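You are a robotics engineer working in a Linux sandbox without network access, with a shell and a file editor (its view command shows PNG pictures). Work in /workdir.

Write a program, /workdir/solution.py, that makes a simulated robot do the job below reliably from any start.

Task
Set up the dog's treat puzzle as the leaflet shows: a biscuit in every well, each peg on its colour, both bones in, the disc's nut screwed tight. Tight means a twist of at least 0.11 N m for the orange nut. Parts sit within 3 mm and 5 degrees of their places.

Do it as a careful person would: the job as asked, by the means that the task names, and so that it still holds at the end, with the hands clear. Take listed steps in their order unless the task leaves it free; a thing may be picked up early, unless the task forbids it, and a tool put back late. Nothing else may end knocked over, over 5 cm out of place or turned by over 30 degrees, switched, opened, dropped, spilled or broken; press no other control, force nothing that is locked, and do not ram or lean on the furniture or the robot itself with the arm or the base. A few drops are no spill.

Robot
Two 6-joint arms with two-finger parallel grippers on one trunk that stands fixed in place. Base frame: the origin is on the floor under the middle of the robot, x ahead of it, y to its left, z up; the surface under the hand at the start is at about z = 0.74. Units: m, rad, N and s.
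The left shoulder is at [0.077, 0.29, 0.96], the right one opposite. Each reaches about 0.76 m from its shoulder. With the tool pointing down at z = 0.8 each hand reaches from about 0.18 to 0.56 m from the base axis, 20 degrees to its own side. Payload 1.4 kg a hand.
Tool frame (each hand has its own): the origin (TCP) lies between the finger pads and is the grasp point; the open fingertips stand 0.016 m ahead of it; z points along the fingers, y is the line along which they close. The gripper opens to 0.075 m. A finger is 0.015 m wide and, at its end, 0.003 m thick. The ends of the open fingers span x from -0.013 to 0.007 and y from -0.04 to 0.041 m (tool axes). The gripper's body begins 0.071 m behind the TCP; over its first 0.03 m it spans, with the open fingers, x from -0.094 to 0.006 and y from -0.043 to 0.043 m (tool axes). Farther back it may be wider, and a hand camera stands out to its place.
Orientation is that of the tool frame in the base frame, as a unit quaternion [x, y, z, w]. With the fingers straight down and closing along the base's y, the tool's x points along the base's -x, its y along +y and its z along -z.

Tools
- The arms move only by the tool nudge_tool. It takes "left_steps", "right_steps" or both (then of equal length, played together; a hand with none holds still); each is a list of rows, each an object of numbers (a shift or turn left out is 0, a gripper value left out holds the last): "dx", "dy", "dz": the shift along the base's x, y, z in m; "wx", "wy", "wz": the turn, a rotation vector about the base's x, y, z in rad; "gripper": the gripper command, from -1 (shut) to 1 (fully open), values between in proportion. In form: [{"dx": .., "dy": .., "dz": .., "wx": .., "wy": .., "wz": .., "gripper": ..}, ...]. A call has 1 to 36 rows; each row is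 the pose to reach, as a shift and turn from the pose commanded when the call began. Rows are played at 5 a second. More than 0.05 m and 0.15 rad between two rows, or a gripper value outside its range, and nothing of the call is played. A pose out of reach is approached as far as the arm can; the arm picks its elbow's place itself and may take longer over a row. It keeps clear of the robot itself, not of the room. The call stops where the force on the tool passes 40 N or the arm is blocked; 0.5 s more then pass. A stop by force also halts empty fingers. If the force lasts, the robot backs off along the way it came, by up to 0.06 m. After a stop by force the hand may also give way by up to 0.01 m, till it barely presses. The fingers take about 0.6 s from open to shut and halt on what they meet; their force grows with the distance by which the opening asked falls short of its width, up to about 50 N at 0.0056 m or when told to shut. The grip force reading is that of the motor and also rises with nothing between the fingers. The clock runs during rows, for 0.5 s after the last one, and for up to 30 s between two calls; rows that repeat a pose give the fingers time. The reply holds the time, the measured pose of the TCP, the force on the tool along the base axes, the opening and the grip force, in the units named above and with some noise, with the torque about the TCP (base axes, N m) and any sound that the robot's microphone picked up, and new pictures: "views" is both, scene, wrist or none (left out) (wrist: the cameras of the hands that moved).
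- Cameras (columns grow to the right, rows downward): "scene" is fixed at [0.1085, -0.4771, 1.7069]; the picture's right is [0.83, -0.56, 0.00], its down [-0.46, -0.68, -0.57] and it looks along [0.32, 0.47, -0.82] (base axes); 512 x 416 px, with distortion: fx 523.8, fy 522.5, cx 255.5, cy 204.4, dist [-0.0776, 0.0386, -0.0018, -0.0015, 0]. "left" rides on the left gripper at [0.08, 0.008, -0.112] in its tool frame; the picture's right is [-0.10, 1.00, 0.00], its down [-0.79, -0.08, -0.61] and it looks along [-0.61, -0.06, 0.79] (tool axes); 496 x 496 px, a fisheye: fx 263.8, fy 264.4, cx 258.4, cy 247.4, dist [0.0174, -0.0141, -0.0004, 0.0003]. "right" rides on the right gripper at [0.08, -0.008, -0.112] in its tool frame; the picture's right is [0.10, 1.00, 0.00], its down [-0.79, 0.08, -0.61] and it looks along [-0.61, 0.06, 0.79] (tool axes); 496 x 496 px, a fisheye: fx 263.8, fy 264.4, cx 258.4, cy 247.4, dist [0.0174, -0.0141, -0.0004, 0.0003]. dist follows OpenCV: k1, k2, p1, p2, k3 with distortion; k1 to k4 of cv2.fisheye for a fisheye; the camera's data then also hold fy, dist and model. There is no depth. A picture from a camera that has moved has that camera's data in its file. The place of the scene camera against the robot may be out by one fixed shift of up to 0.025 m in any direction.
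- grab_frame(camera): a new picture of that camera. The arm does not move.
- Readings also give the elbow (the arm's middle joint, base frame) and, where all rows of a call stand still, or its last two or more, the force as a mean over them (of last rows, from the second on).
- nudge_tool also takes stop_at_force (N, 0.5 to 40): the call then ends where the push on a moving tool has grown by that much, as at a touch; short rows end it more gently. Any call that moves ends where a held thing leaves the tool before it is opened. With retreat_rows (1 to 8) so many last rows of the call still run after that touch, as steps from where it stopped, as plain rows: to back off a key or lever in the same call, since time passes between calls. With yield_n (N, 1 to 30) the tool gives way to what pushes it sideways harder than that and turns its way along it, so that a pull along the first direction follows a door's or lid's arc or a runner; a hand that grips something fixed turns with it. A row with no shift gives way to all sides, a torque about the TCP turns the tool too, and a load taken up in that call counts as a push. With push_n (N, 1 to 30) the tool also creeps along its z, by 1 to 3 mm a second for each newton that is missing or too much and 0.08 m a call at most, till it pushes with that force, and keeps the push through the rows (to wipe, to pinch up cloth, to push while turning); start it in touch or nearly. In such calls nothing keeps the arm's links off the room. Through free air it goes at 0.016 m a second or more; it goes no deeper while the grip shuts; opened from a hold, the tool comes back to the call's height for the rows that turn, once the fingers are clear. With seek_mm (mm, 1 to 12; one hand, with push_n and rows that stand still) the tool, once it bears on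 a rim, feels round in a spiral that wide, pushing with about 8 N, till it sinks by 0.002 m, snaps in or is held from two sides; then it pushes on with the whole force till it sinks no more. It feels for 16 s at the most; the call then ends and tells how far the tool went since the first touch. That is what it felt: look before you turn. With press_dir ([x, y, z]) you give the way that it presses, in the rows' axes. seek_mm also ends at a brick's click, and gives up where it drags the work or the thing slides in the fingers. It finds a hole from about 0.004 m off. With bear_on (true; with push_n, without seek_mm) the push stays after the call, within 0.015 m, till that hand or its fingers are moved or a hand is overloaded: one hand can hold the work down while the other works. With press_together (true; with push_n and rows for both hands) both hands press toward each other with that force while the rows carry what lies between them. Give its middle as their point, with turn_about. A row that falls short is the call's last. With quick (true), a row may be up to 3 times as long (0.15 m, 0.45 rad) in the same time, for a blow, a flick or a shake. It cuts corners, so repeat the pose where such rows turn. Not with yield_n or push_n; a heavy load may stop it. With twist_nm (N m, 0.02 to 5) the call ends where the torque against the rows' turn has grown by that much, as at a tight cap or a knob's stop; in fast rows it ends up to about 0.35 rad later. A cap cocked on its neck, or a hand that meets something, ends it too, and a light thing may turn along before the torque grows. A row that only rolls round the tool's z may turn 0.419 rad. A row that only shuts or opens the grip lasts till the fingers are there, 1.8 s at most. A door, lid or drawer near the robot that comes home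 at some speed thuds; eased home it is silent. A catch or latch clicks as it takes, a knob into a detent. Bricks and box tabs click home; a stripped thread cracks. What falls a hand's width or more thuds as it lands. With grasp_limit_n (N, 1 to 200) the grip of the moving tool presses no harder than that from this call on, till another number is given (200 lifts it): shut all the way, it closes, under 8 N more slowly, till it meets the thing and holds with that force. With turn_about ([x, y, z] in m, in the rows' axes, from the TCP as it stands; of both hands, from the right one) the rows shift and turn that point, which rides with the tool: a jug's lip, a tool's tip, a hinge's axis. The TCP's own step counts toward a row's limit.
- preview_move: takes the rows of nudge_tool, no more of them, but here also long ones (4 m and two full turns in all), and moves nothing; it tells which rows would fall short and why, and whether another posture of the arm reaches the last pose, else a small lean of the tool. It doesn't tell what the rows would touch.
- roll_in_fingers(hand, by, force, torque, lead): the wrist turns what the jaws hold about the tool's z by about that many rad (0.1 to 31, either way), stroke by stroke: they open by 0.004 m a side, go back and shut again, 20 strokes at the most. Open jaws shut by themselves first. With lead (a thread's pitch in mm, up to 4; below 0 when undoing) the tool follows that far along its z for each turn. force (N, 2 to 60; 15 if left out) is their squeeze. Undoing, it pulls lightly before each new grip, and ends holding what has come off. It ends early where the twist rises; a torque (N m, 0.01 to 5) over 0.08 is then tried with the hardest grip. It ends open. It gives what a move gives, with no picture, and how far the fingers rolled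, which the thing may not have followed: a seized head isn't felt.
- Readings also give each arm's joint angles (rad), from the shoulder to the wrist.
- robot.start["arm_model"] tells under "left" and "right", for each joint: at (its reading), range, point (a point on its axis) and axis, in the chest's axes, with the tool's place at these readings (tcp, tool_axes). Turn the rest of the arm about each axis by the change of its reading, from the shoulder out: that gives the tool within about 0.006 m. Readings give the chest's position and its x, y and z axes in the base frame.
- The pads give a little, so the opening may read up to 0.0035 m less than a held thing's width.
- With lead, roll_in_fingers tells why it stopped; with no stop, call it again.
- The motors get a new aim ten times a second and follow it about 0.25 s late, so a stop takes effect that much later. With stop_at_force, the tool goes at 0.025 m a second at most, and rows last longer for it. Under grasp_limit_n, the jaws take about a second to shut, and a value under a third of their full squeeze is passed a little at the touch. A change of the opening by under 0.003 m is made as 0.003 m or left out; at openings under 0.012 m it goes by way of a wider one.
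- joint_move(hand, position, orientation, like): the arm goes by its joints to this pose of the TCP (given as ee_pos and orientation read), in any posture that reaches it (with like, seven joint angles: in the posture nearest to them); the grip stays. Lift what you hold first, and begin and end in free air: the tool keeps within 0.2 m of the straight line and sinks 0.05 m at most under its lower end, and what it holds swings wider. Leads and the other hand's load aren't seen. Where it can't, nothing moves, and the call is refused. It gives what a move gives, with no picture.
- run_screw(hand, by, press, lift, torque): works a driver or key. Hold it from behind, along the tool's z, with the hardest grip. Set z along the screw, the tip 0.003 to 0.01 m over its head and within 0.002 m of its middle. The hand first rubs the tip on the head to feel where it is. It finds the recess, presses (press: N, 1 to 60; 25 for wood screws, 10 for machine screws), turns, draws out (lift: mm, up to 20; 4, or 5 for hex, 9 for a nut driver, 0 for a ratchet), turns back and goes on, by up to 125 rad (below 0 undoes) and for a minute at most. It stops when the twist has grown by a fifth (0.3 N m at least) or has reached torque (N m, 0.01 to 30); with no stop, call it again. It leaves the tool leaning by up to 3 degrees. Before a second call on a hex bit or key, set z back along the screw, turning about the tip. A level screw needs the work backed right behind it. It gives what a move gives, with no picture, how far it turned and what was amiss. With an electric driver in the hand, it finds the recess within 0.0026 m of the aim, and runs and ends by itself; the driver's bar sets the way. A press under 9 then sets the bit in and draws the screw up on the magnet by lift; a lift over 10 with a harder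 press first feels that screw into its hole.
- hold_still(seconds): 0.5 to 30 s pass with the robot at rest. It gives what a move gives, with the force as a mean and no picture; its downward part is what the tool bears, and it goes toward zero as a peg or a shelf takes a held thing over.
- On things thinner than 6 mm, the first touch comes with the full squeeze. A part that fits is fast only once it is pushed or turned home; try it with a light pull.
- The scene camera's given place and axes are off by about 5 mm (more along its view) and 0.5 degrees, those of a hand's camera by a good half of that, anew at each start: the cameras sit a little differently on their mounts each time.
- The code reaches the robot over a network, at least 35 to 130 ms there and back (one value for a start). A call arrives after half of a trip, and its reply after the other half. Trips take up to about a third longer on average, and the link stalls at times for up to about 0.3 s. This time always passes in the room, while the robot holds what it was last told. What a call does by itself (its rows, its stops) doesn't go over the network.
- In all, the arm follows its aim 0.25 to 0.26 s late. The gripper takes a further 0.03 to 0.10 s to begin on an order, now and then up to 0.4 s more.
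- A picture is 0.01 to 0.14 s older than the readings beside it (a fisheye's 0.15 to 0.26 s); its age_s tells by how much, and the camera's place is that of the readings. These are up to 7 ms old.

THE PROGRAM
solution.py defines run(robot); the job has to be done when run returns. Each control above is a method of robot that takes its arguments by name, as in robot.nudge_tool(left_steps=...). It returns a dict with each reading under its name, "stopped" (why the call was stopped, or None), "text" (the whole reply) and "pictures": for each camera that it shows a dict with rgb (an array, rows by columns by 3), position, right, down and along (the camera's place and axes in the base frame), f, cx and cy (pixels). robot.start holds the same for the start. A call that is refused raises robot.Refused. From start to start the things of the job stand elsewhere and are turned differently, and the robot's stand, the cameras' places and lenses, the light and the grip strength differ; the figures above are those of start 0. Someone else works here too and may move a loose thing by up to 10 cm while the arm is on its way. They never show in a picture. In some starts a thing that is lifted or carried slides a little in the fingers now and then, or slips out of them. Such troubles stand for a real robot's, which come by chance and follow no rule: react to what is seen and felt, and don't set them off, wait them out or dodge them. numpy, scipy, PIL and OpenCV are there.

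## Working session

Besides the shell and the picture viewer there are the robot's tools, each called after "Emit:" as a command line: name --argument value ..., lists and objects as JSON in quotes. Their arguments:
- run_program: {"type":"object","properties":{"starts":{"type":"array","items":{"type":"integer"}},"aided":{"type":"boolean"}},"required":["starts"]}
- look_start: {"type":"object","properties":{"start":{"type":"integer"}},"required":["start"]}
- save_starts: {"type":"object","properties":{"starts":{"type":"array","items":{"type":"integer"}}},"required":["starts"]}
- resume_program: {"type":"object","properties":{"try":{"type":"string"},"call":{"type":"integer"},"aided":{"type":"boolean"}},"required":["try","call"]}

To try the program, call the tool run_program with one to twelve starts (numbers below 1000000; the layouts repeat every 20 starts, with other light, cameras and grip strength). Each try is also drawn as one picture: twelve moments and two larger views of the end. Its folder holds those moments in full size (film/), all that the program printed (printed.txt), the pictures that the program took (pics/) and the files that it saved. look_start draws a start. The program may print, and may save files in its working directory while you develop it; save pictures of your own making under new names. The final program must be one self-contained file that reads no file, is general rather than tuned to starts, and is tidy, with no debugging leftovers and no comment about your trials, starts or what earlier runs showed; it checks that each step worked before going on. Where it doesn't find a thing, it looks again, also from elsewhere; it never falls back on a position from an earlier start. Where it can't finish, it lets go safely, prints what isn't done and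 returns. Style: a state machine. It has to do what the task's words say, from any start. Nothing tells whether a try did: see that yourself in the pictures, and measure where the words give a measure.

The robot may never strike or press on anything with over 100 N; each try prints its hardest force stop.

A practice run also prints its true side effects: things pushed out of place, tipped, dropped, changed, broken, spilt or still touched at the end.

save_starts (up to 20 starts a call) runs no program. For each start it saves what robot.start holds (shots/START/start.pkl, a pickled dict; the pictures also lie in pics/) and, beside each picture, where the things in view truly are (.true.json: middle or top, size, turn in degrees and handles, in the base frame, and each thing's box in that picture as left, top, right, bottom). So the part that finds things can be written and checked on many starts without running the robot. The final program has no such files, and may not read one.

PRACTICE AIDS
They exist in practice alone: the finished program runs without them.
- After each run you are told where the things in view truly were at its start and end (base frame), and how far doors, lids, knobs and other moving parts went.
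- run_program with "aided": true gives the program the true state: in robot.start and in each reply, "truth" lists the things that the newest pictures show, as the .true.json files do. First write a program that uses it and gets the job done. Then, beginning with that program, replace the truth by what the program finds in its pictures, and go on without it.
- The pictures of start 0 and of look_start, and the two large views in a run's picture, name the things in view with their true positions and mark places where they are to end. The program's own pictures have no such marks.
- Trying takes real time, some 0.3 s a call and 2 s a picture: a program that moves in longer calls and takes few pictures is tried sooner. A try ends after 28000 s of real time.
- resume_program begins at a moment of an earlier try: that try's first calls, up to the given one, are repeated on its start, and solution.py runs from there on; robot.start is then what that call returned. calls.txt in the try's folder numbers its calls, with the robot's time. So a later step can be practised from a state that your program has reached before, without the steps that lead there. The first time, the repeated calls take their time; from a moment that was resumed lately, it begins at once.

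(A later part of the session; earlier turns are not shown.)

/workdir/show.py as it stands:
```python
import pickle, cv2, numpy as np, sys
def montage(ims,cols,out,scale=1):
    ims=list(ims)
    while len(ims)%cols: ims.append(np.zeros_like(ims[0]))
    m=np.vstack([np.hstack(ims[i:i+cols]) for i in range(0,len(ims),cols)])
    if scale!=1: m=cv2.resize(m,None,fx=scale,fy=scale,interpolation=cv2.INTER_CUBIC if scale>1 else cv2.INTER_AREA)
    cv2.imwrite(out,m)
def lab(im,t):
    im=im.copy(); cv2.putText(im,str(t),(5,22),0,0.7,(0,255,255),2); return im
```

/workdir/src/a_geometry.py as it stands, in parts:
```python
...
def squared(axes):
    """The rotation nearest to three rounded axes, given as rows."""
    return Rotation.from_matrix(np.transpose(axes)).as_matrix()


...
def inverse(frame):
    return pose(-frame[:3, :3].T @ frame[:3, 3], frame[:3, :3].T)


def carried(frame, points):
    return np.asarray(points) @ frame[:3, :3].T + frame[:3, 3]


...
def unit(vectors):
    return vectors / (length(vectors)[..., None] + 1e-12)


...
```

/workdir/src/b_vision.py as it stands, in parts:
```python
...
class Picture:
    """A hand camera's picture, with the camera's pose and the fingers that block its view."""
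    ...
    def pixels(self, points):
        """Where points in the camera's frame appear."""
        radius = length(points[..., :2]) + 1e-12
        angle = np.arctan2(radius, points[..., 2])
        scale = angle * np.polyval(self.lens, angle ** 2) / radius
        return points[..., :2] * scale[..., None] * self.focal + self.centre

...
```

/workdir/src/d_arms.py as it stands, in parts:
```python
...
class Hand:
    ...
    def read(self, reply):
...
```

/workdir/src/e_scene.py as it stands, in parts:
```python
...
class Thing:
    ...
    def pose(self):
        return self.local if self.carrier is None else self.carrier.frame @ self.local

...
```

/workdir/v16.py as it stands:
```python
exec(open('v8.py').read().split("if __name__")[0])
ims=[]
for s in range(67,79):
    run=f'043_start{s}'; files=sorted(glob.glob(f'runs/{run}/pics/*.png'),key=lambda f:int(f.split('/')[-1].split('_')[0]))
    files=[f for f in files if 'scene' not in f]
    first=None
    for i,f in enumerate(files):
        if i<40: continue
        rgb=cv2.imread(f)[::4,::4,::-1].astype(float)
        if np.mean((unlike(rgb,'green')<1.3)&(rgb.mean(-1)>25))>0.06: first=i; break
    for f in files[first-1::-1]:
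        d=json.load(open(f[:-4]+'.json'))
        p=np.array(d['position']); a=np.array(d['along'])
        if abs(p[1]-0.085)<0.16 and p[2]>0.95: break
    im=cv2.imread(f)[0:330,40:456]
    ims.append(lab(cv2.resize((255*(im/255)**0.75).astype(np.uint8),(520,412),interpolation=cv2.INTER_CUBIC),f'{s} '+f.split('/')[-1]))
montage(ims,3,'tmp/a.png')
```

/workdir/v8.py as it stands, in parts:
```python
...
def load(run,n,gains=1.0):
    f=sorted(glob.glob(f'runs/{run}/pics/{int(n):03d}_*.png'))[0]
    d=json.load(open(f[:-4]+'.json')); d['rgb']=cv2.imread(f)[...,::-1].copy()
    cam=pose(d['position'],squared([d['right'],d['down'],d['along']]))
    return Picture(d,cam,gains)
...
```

View /workdir/tmp/a.png

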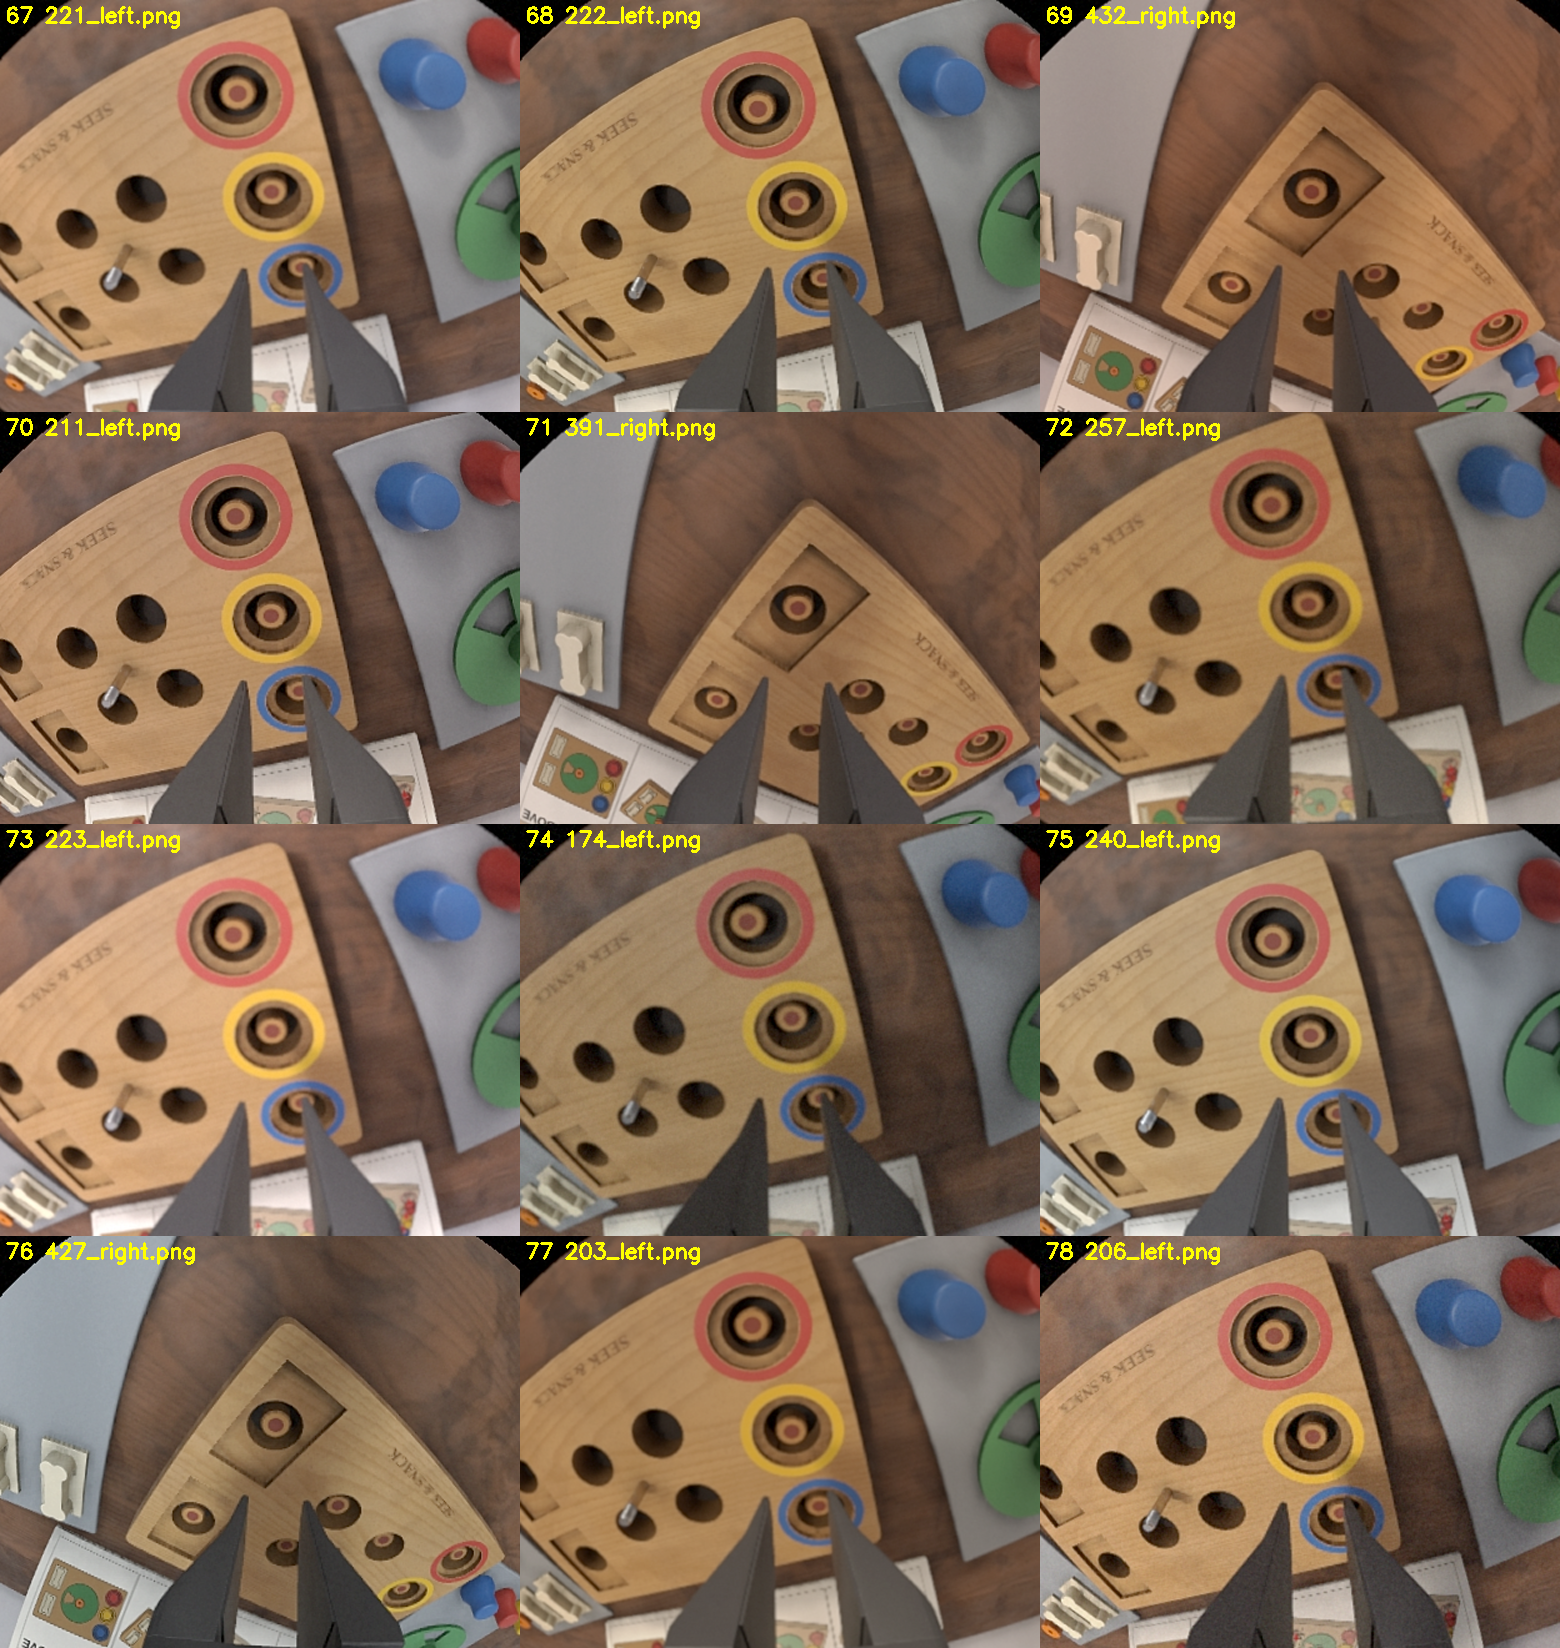

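```bash
cd /workdir; sed -i 's/>0.06: first=i/>0.12: first=i/; s/if abs(p\[1\]-0.085)<0.16 and p\[2\]>0.95: break/if "right" in f and p[1]>-0.16 and p[2]>0.95: break/; s/\[0:330,40:456\]/[30:360,60:476]/' v16.py; python3 v16.py
```

```text
Traceback (most recent call last):
  File "/workdir/v16.py", line 11, in <module>
    for f in files[first-1::-1]:
                   ~~~~~^~
TypeError: unsupported operand type(s) for -: 'NoneType' and 'int'
```

View /workdir/tmp/a.png

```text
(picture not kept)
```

```bash
cd /workdir; cat > v16.py <<'EOF'
exec(open('v8.py').read().split("if __name__")[0])
ims=[]
for s in range(67,79):
    run=f'043_start{s}'; files=sorted(glob.glob(f'runs/{run}/pics/*.png'),key=lambda f:int(f.split('/')[-1].split('_')[0]))
    files=[f for f in files if 'scene' not in f]
    pos=[json.load(open(f[:-4]+'.json'))['position'] for f in files]
    k=next(i for i in range(60,len(files)) if 'left' in files[i] and 'right' in files[i-1] and pos[i][1]>0.3)
    # a view of the wells round the stud, and the last view
    back=[i for i in range(k) if 'right' in files[i] and pos[i][2]>0.95 and pos[i][1]>-0.16]
    f=files[back[-1]]
    im=cv2.imread(f)[60:390,90:496]
    ims.append(lab(cv2.resize((255*(im/255)**0.75).astype(np.uint8),(520,412),interpolation=cv2.INTER_CUBIC),f'{s} '+f.split('/')[-1]))
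montage(ims,3,'tmp/b.png')
EOF
python3 v16.py
```

```text
(no output)
```

View /workdir/tmp/b.png

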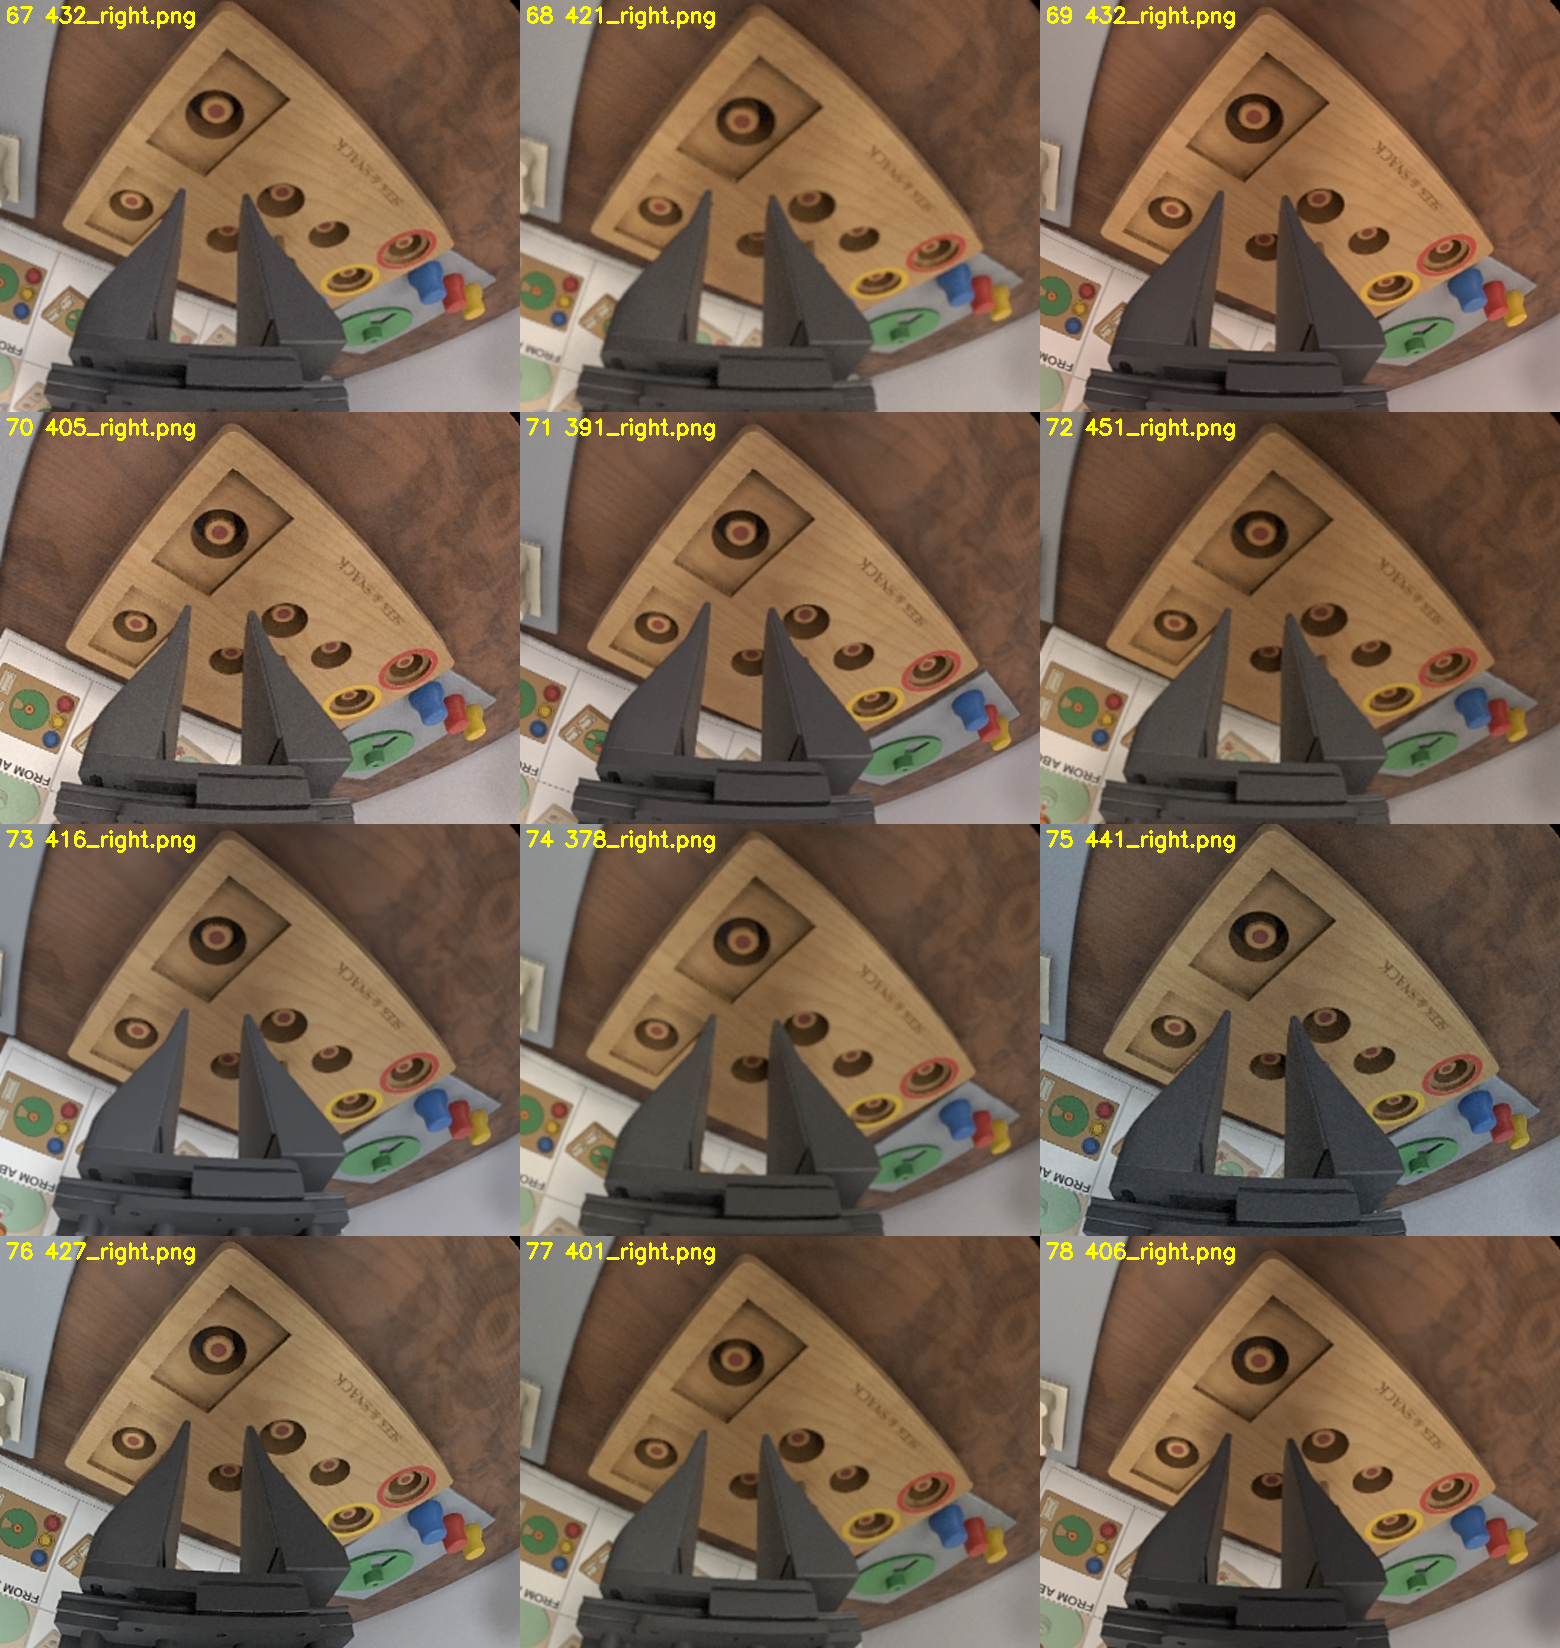

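```bash
cd /workdir; cat > v17.py <<'EOF'
exec(open('v8.py').read().split("if __name__")[0])
ims=[]
for name,w in (('disc',(0.56,0.115,0.77)),('blue',(0.598,0.195,0.77))):
  for s in range(67,79):
    run=f'043_start{s}'; files=sorted(glob.glob(f'runs/{run}/pics/*.png'),key=lambda f:int(f.split('/')[-1].split('_')[0]))
    files=[f for f in files if 'scene' not in f]
    ds=[json.load(open(f[:-4]+'.json')) for f in files]
    k=next(i for i in range(60,len(files)) if 'left' in files[i] and 'right' in files[i-1] and ds[i]['position'][1]>0.3)
    for i in range(k-1,0,-1):
        d=dict(ds[i]); d['rgb']=np.zeros((2,2,3)); cam=pose(d['position'],squared([d['right'],d['down'],d['along']]))
        p=Picture(d,cam); px=p.pixels(carried(inverse(cam),np.array([w])))[0]
        if cam[2,3]>0.95 and 50<px[1]<195 and 60<px[0]<440 and unit(cam[:3,3]-w)[2]>0.85: break
    x,y=px.astype(int); im=cv2.imread(files[i])[max(y-55,0):y+55,x-55:x+55]
    ims.append(lab(cv2.resize((255*(im/255)**0.75).astype(np.uint8),(240,240),interpolation=cv2.INTER_CUBIC),f'{s} {name} '+files[i].split('/')[-1][:3]))
montage(ims,6,'tmp/c.png')
EOF
python3 v17.py
```

```text
(no output)
```

View /workdir/tmp/c.png

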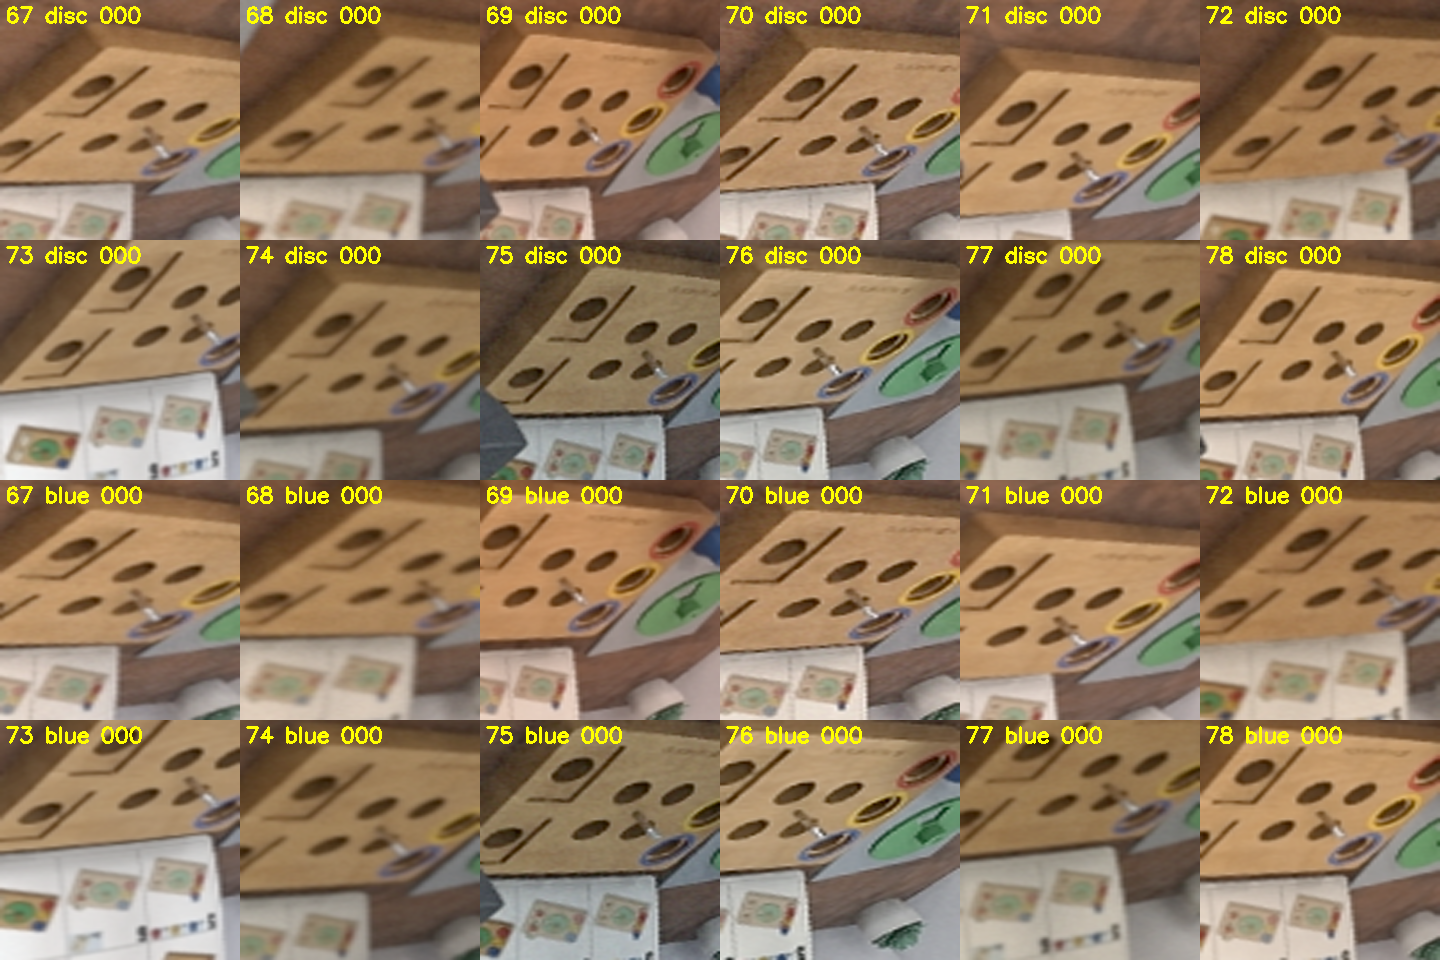

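```bash
cd /workdir; python3 - <<'EOF'
s=open('v17.py').read()
s=s.replace("if cam[2,3]>0.95 and 50<px[1]<195 and 60<px[0]<440 and unit(cam[:3,3]-w)[2]>0.85: break",
"if cam[2,3]>0.94 and 50<px[1]<262 and 60<px[0]<440 and unit(cam[:3,3]-w)[2]>(0.8 if name=='disc' else 0.74): break")
open('v17.py','w').write(s)
EOF
python3 v17.py
```

```text
(no output)
```

View /workdir/tmp/c.png

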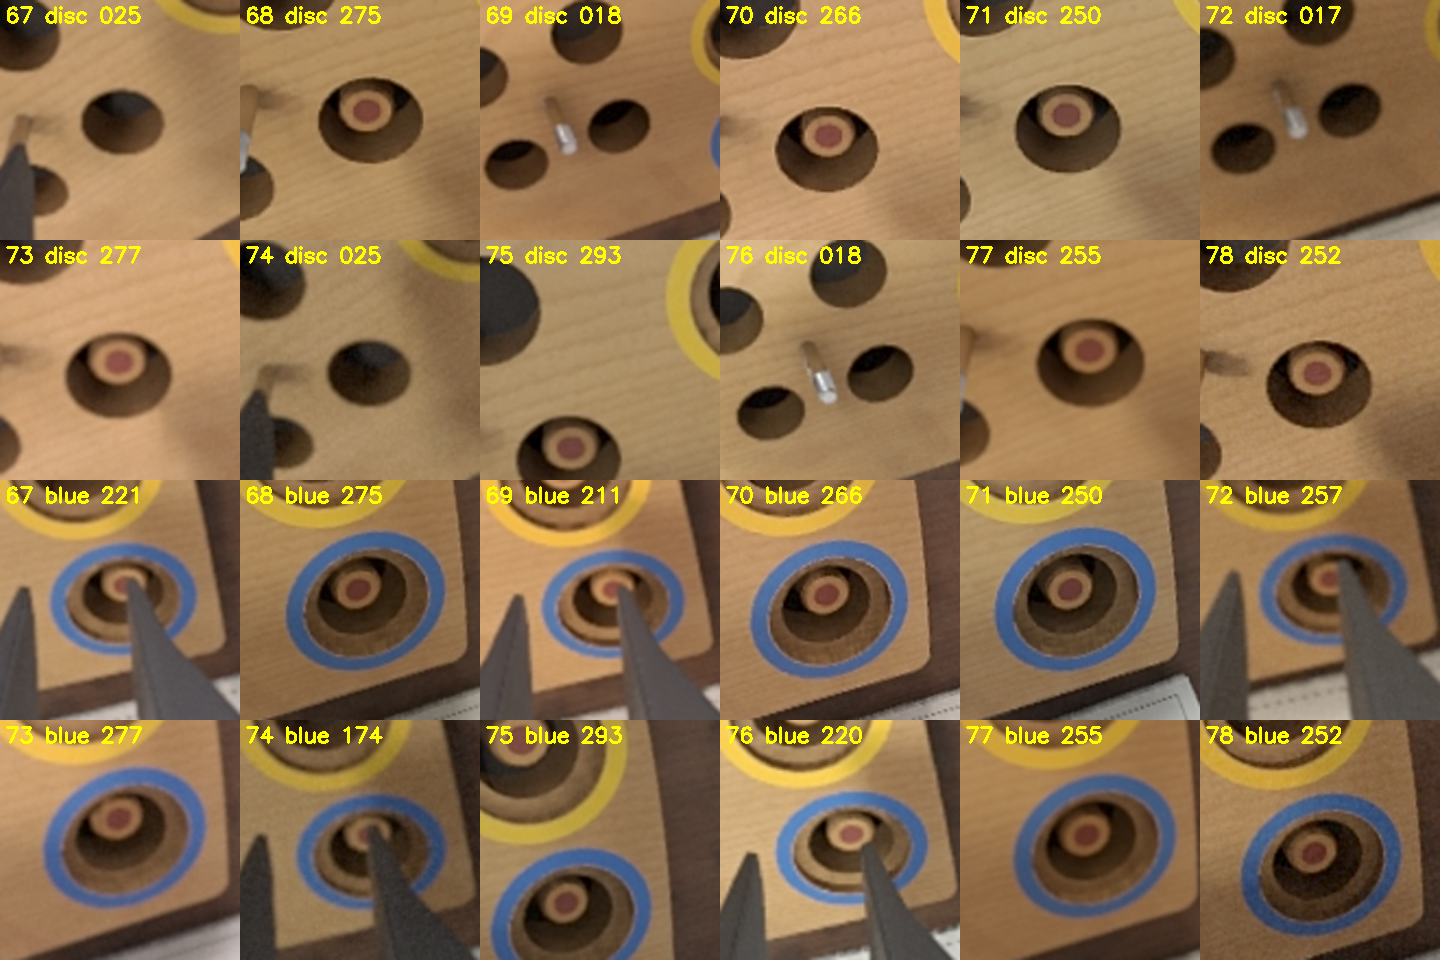

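```bash
cd /workdir; cat > v18.py <<'EOF'
exec(open('v8.py').read().split("if __name__")[0])
ims=[]; w=(0.56,0.115,0.77)
for s in (67,69,72,74,76):
    run=f'043_start{s}'; files=sorted(glob.glob(f'runs/{run}/pics/*.png'),key=lambda f:int(f.split('/')[-1].split('_')[0]))
    files=[f for f in files if 'scene' not in f]
    ds=[json.load(open(f[:-4]+'.json')) for f in files]
    k=next(i for i in range(60,len(files)) if 'left' in files[i] and 'right' in files[i-1] and ds[i]['position'][1]>0.3)
    c=[]
    for i in range(50,k):
        d=dict(ds[i]); d['rgb']=np.zeros((2,2,3)); cam=pose(d['position'],squared([d['right'],d['down'],d['along']]))
        px=Picture(d,cam).pixels(carried(inverse(cam),np.array([w])))[0]
        if cam[2,3]>0.94 and 50<px[1]<262 and 60<px[0]<440: c.append((unit(cam[:3,3]-w)[2],i,px))
    for st,i,px in sorted(c,key=lambda a:-a[0])[:3]:
        x,y=px.astype(int); im=cv2.imread(files[i])[max(y-55,0):y+55,x-55:x+55]
        ims.append(lab(cv2.resize((255*(im/255)**0.75).astype(np.uint8),(240,240),interpolation=cv2.INTER_CUBIC),f'{s} '+files[i].split('/')[-1][:9]))
montage(ims,6,'tmp/d.png')
EOF
python3 v18.py; python3 - <<'EOF'
from show import *
ims=[lab(cv2.imread(f'/workdir/runs/043_start{s}/film.png')[620:900,150:430].repeat(1,0),str(s)) for s in range(67,79)]
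montage(ims,6,'/workdir/tmp/e.png')
EOF
```

```text
(no output)
```

View /workdir/tmp/d.png

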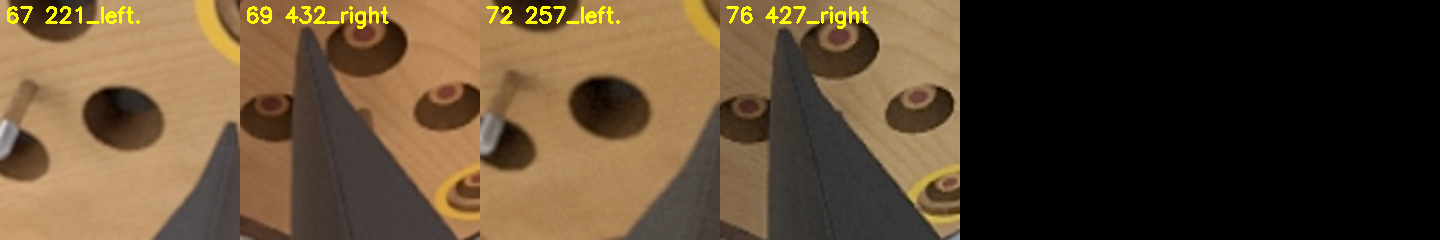

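View /workdir/runs/043_start69/film.png

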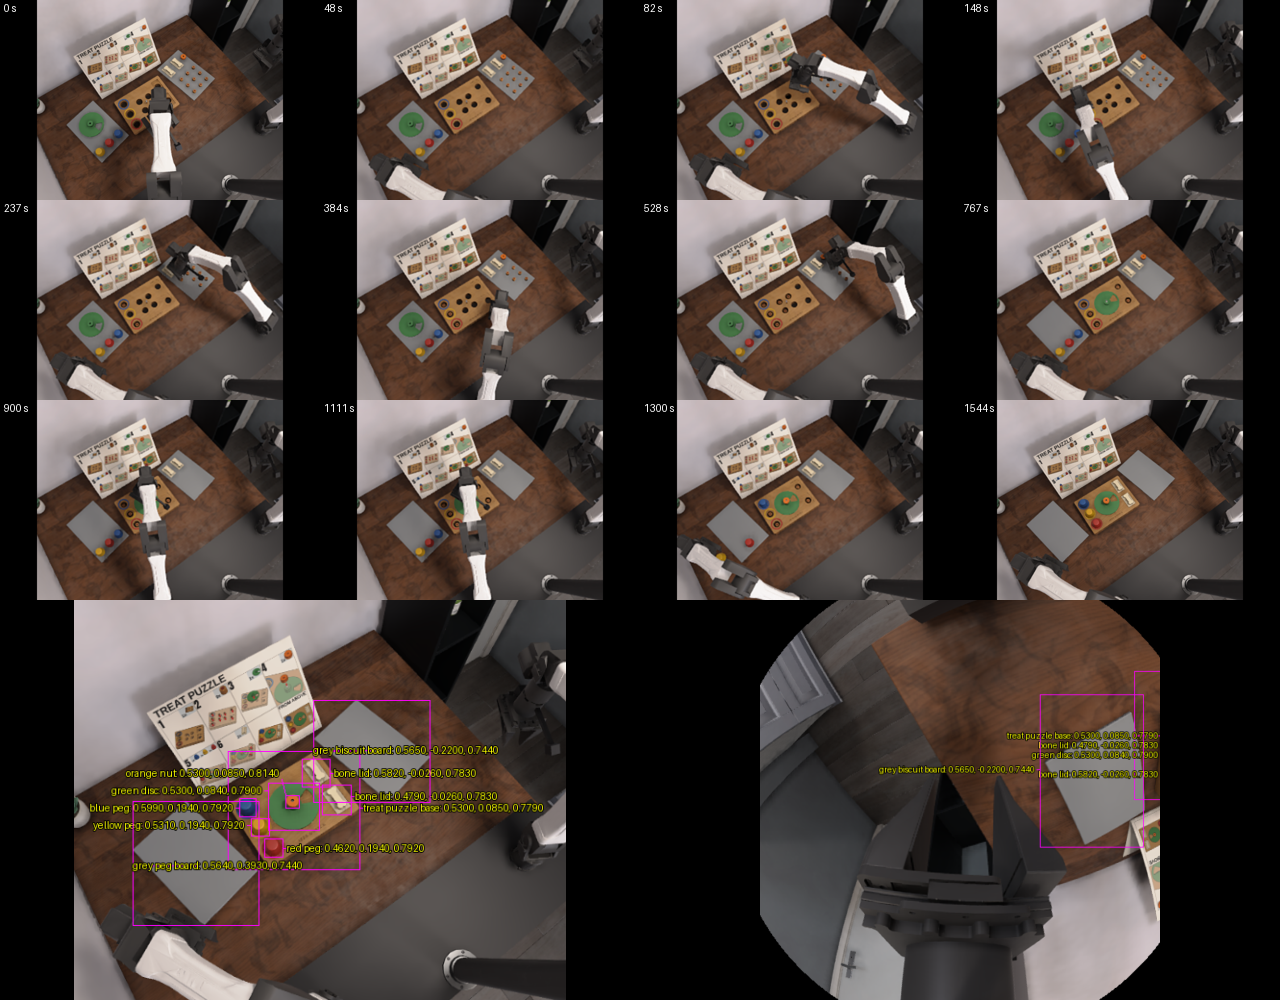

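```bash
cd /workdir; cat > v18.py <<'EOF'
exec(open('v8.py').read().split("if __name__")[0])
ims=[]; w=np.array((0.56,0.115,0.77))
for s in (67,69,72,74,76):
    run=f'043_start{s}'; files=sorted(glob.glob(f'runs/{run}/pics/*.png'),key=lambda f:int(f.split('/')[-1].split('_')[0]))
    files=[f for f in files if 'scene' not in f]
    ds=[json.load(open(f[:-4]+'.json')) for f in files]
    k=next(i for i in range(60,len(files)) if 'left' in files[i] and 'right' in files[i-1] and ds[i]['position'][1]>0.3)
    c=[]
    for i in range(25,k):
        d=dict(ds[i]); d['rgb']=np.zeros((2,2,3)); cam=pose(d['position'],squared([d['right'],d['down'],d['along']]))
        px=Picture(d,cam).pixels(carried(inverse(cam),np.array([w])))[0]
        if 50<px[1]<300 and 60<px[0]<440 and unit(cam[:3,3]-w)[2]>0.68: c.append((i,px))
    for i,px in c[-12::2]:
        x,y=px.astype(int); im=cv2.imread(files[i])[max(y-55,0):y+55,x-55:x+55]
        ims.append(lab(cv2.resize((255*(im/255)**0.75).astype(np.uint8),(220,220),interpolation=cv2.INTER_CUBIC),f'{s} '+files[i].split('/')[-1][:9]))
montage(ims,6,'tmp/d.png')
EOF
python3 v18.py
```

```text
(no output)
```

View /workdir/tmp/d.png

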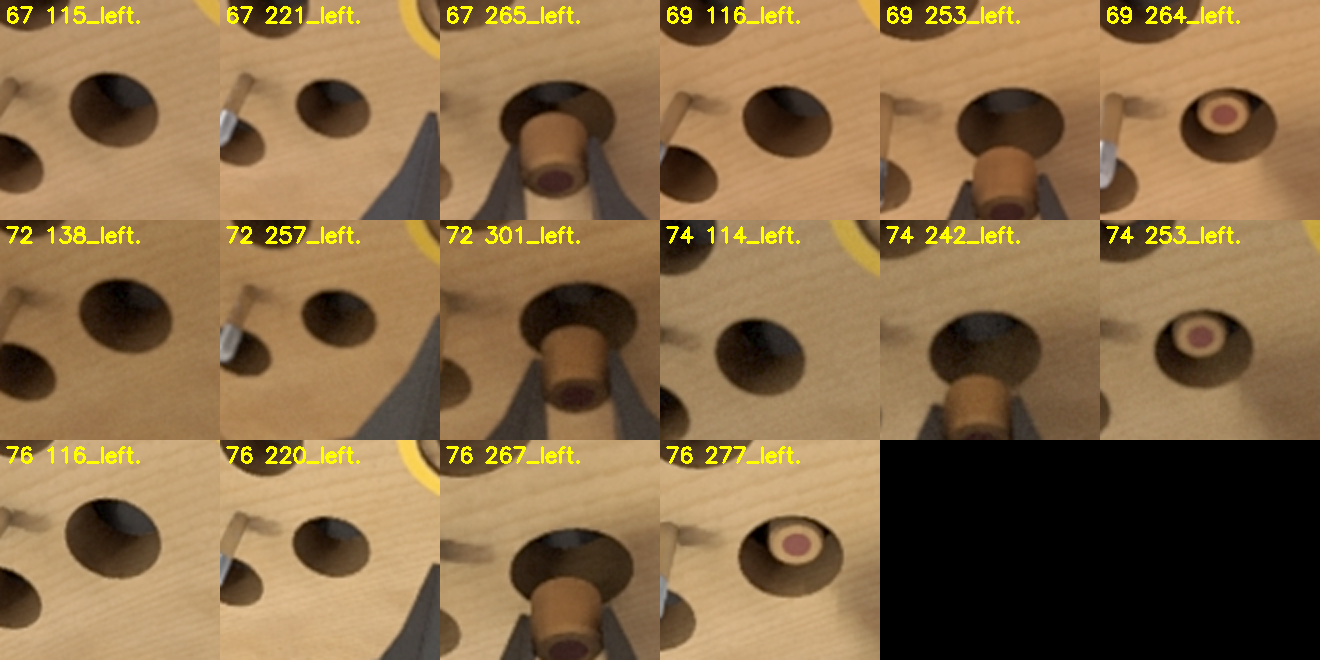

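```bash
cd /workdir; sed -i 's/for s in (67,69,72,74,76)/for s in (67,72)/; s/c\[-12::2\]/c[-3:]/' v18.py; python3 v18.py; md5sum solution.py runs/043_start67/solution.py; grep -n -i "trace\|pickle\|open(\|truth\|start [0-9]\|trial" solution.py; grep -n "print(" solution.py
```

```text
82c4645c929e5d89c9fb4c8c192c0290  solution.py
82c4645c929e5d89c9fb4c8c192c0290  runs/043_start67/solution.py
1831:                print(f"Setback at {TASKS[state]}: {trouble}")
1837:                    print("Not done:", "; ".join(left) or TASKS[state])
1851:            print(f"Setback while setting down: {trouble}")
1861:            print(f"Setback while letting go: {trouble}")
```

View /workdir/tmp/d.png

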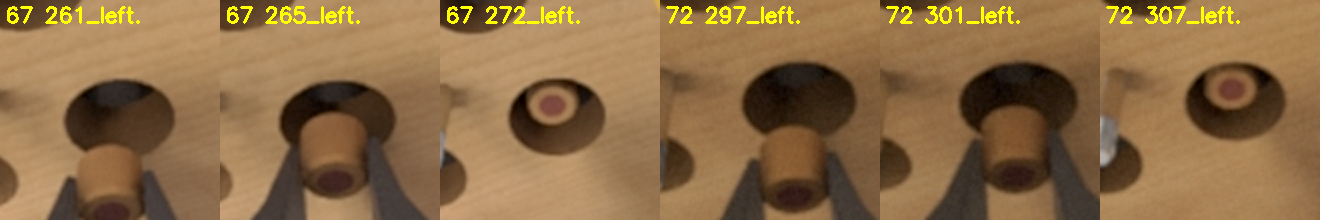

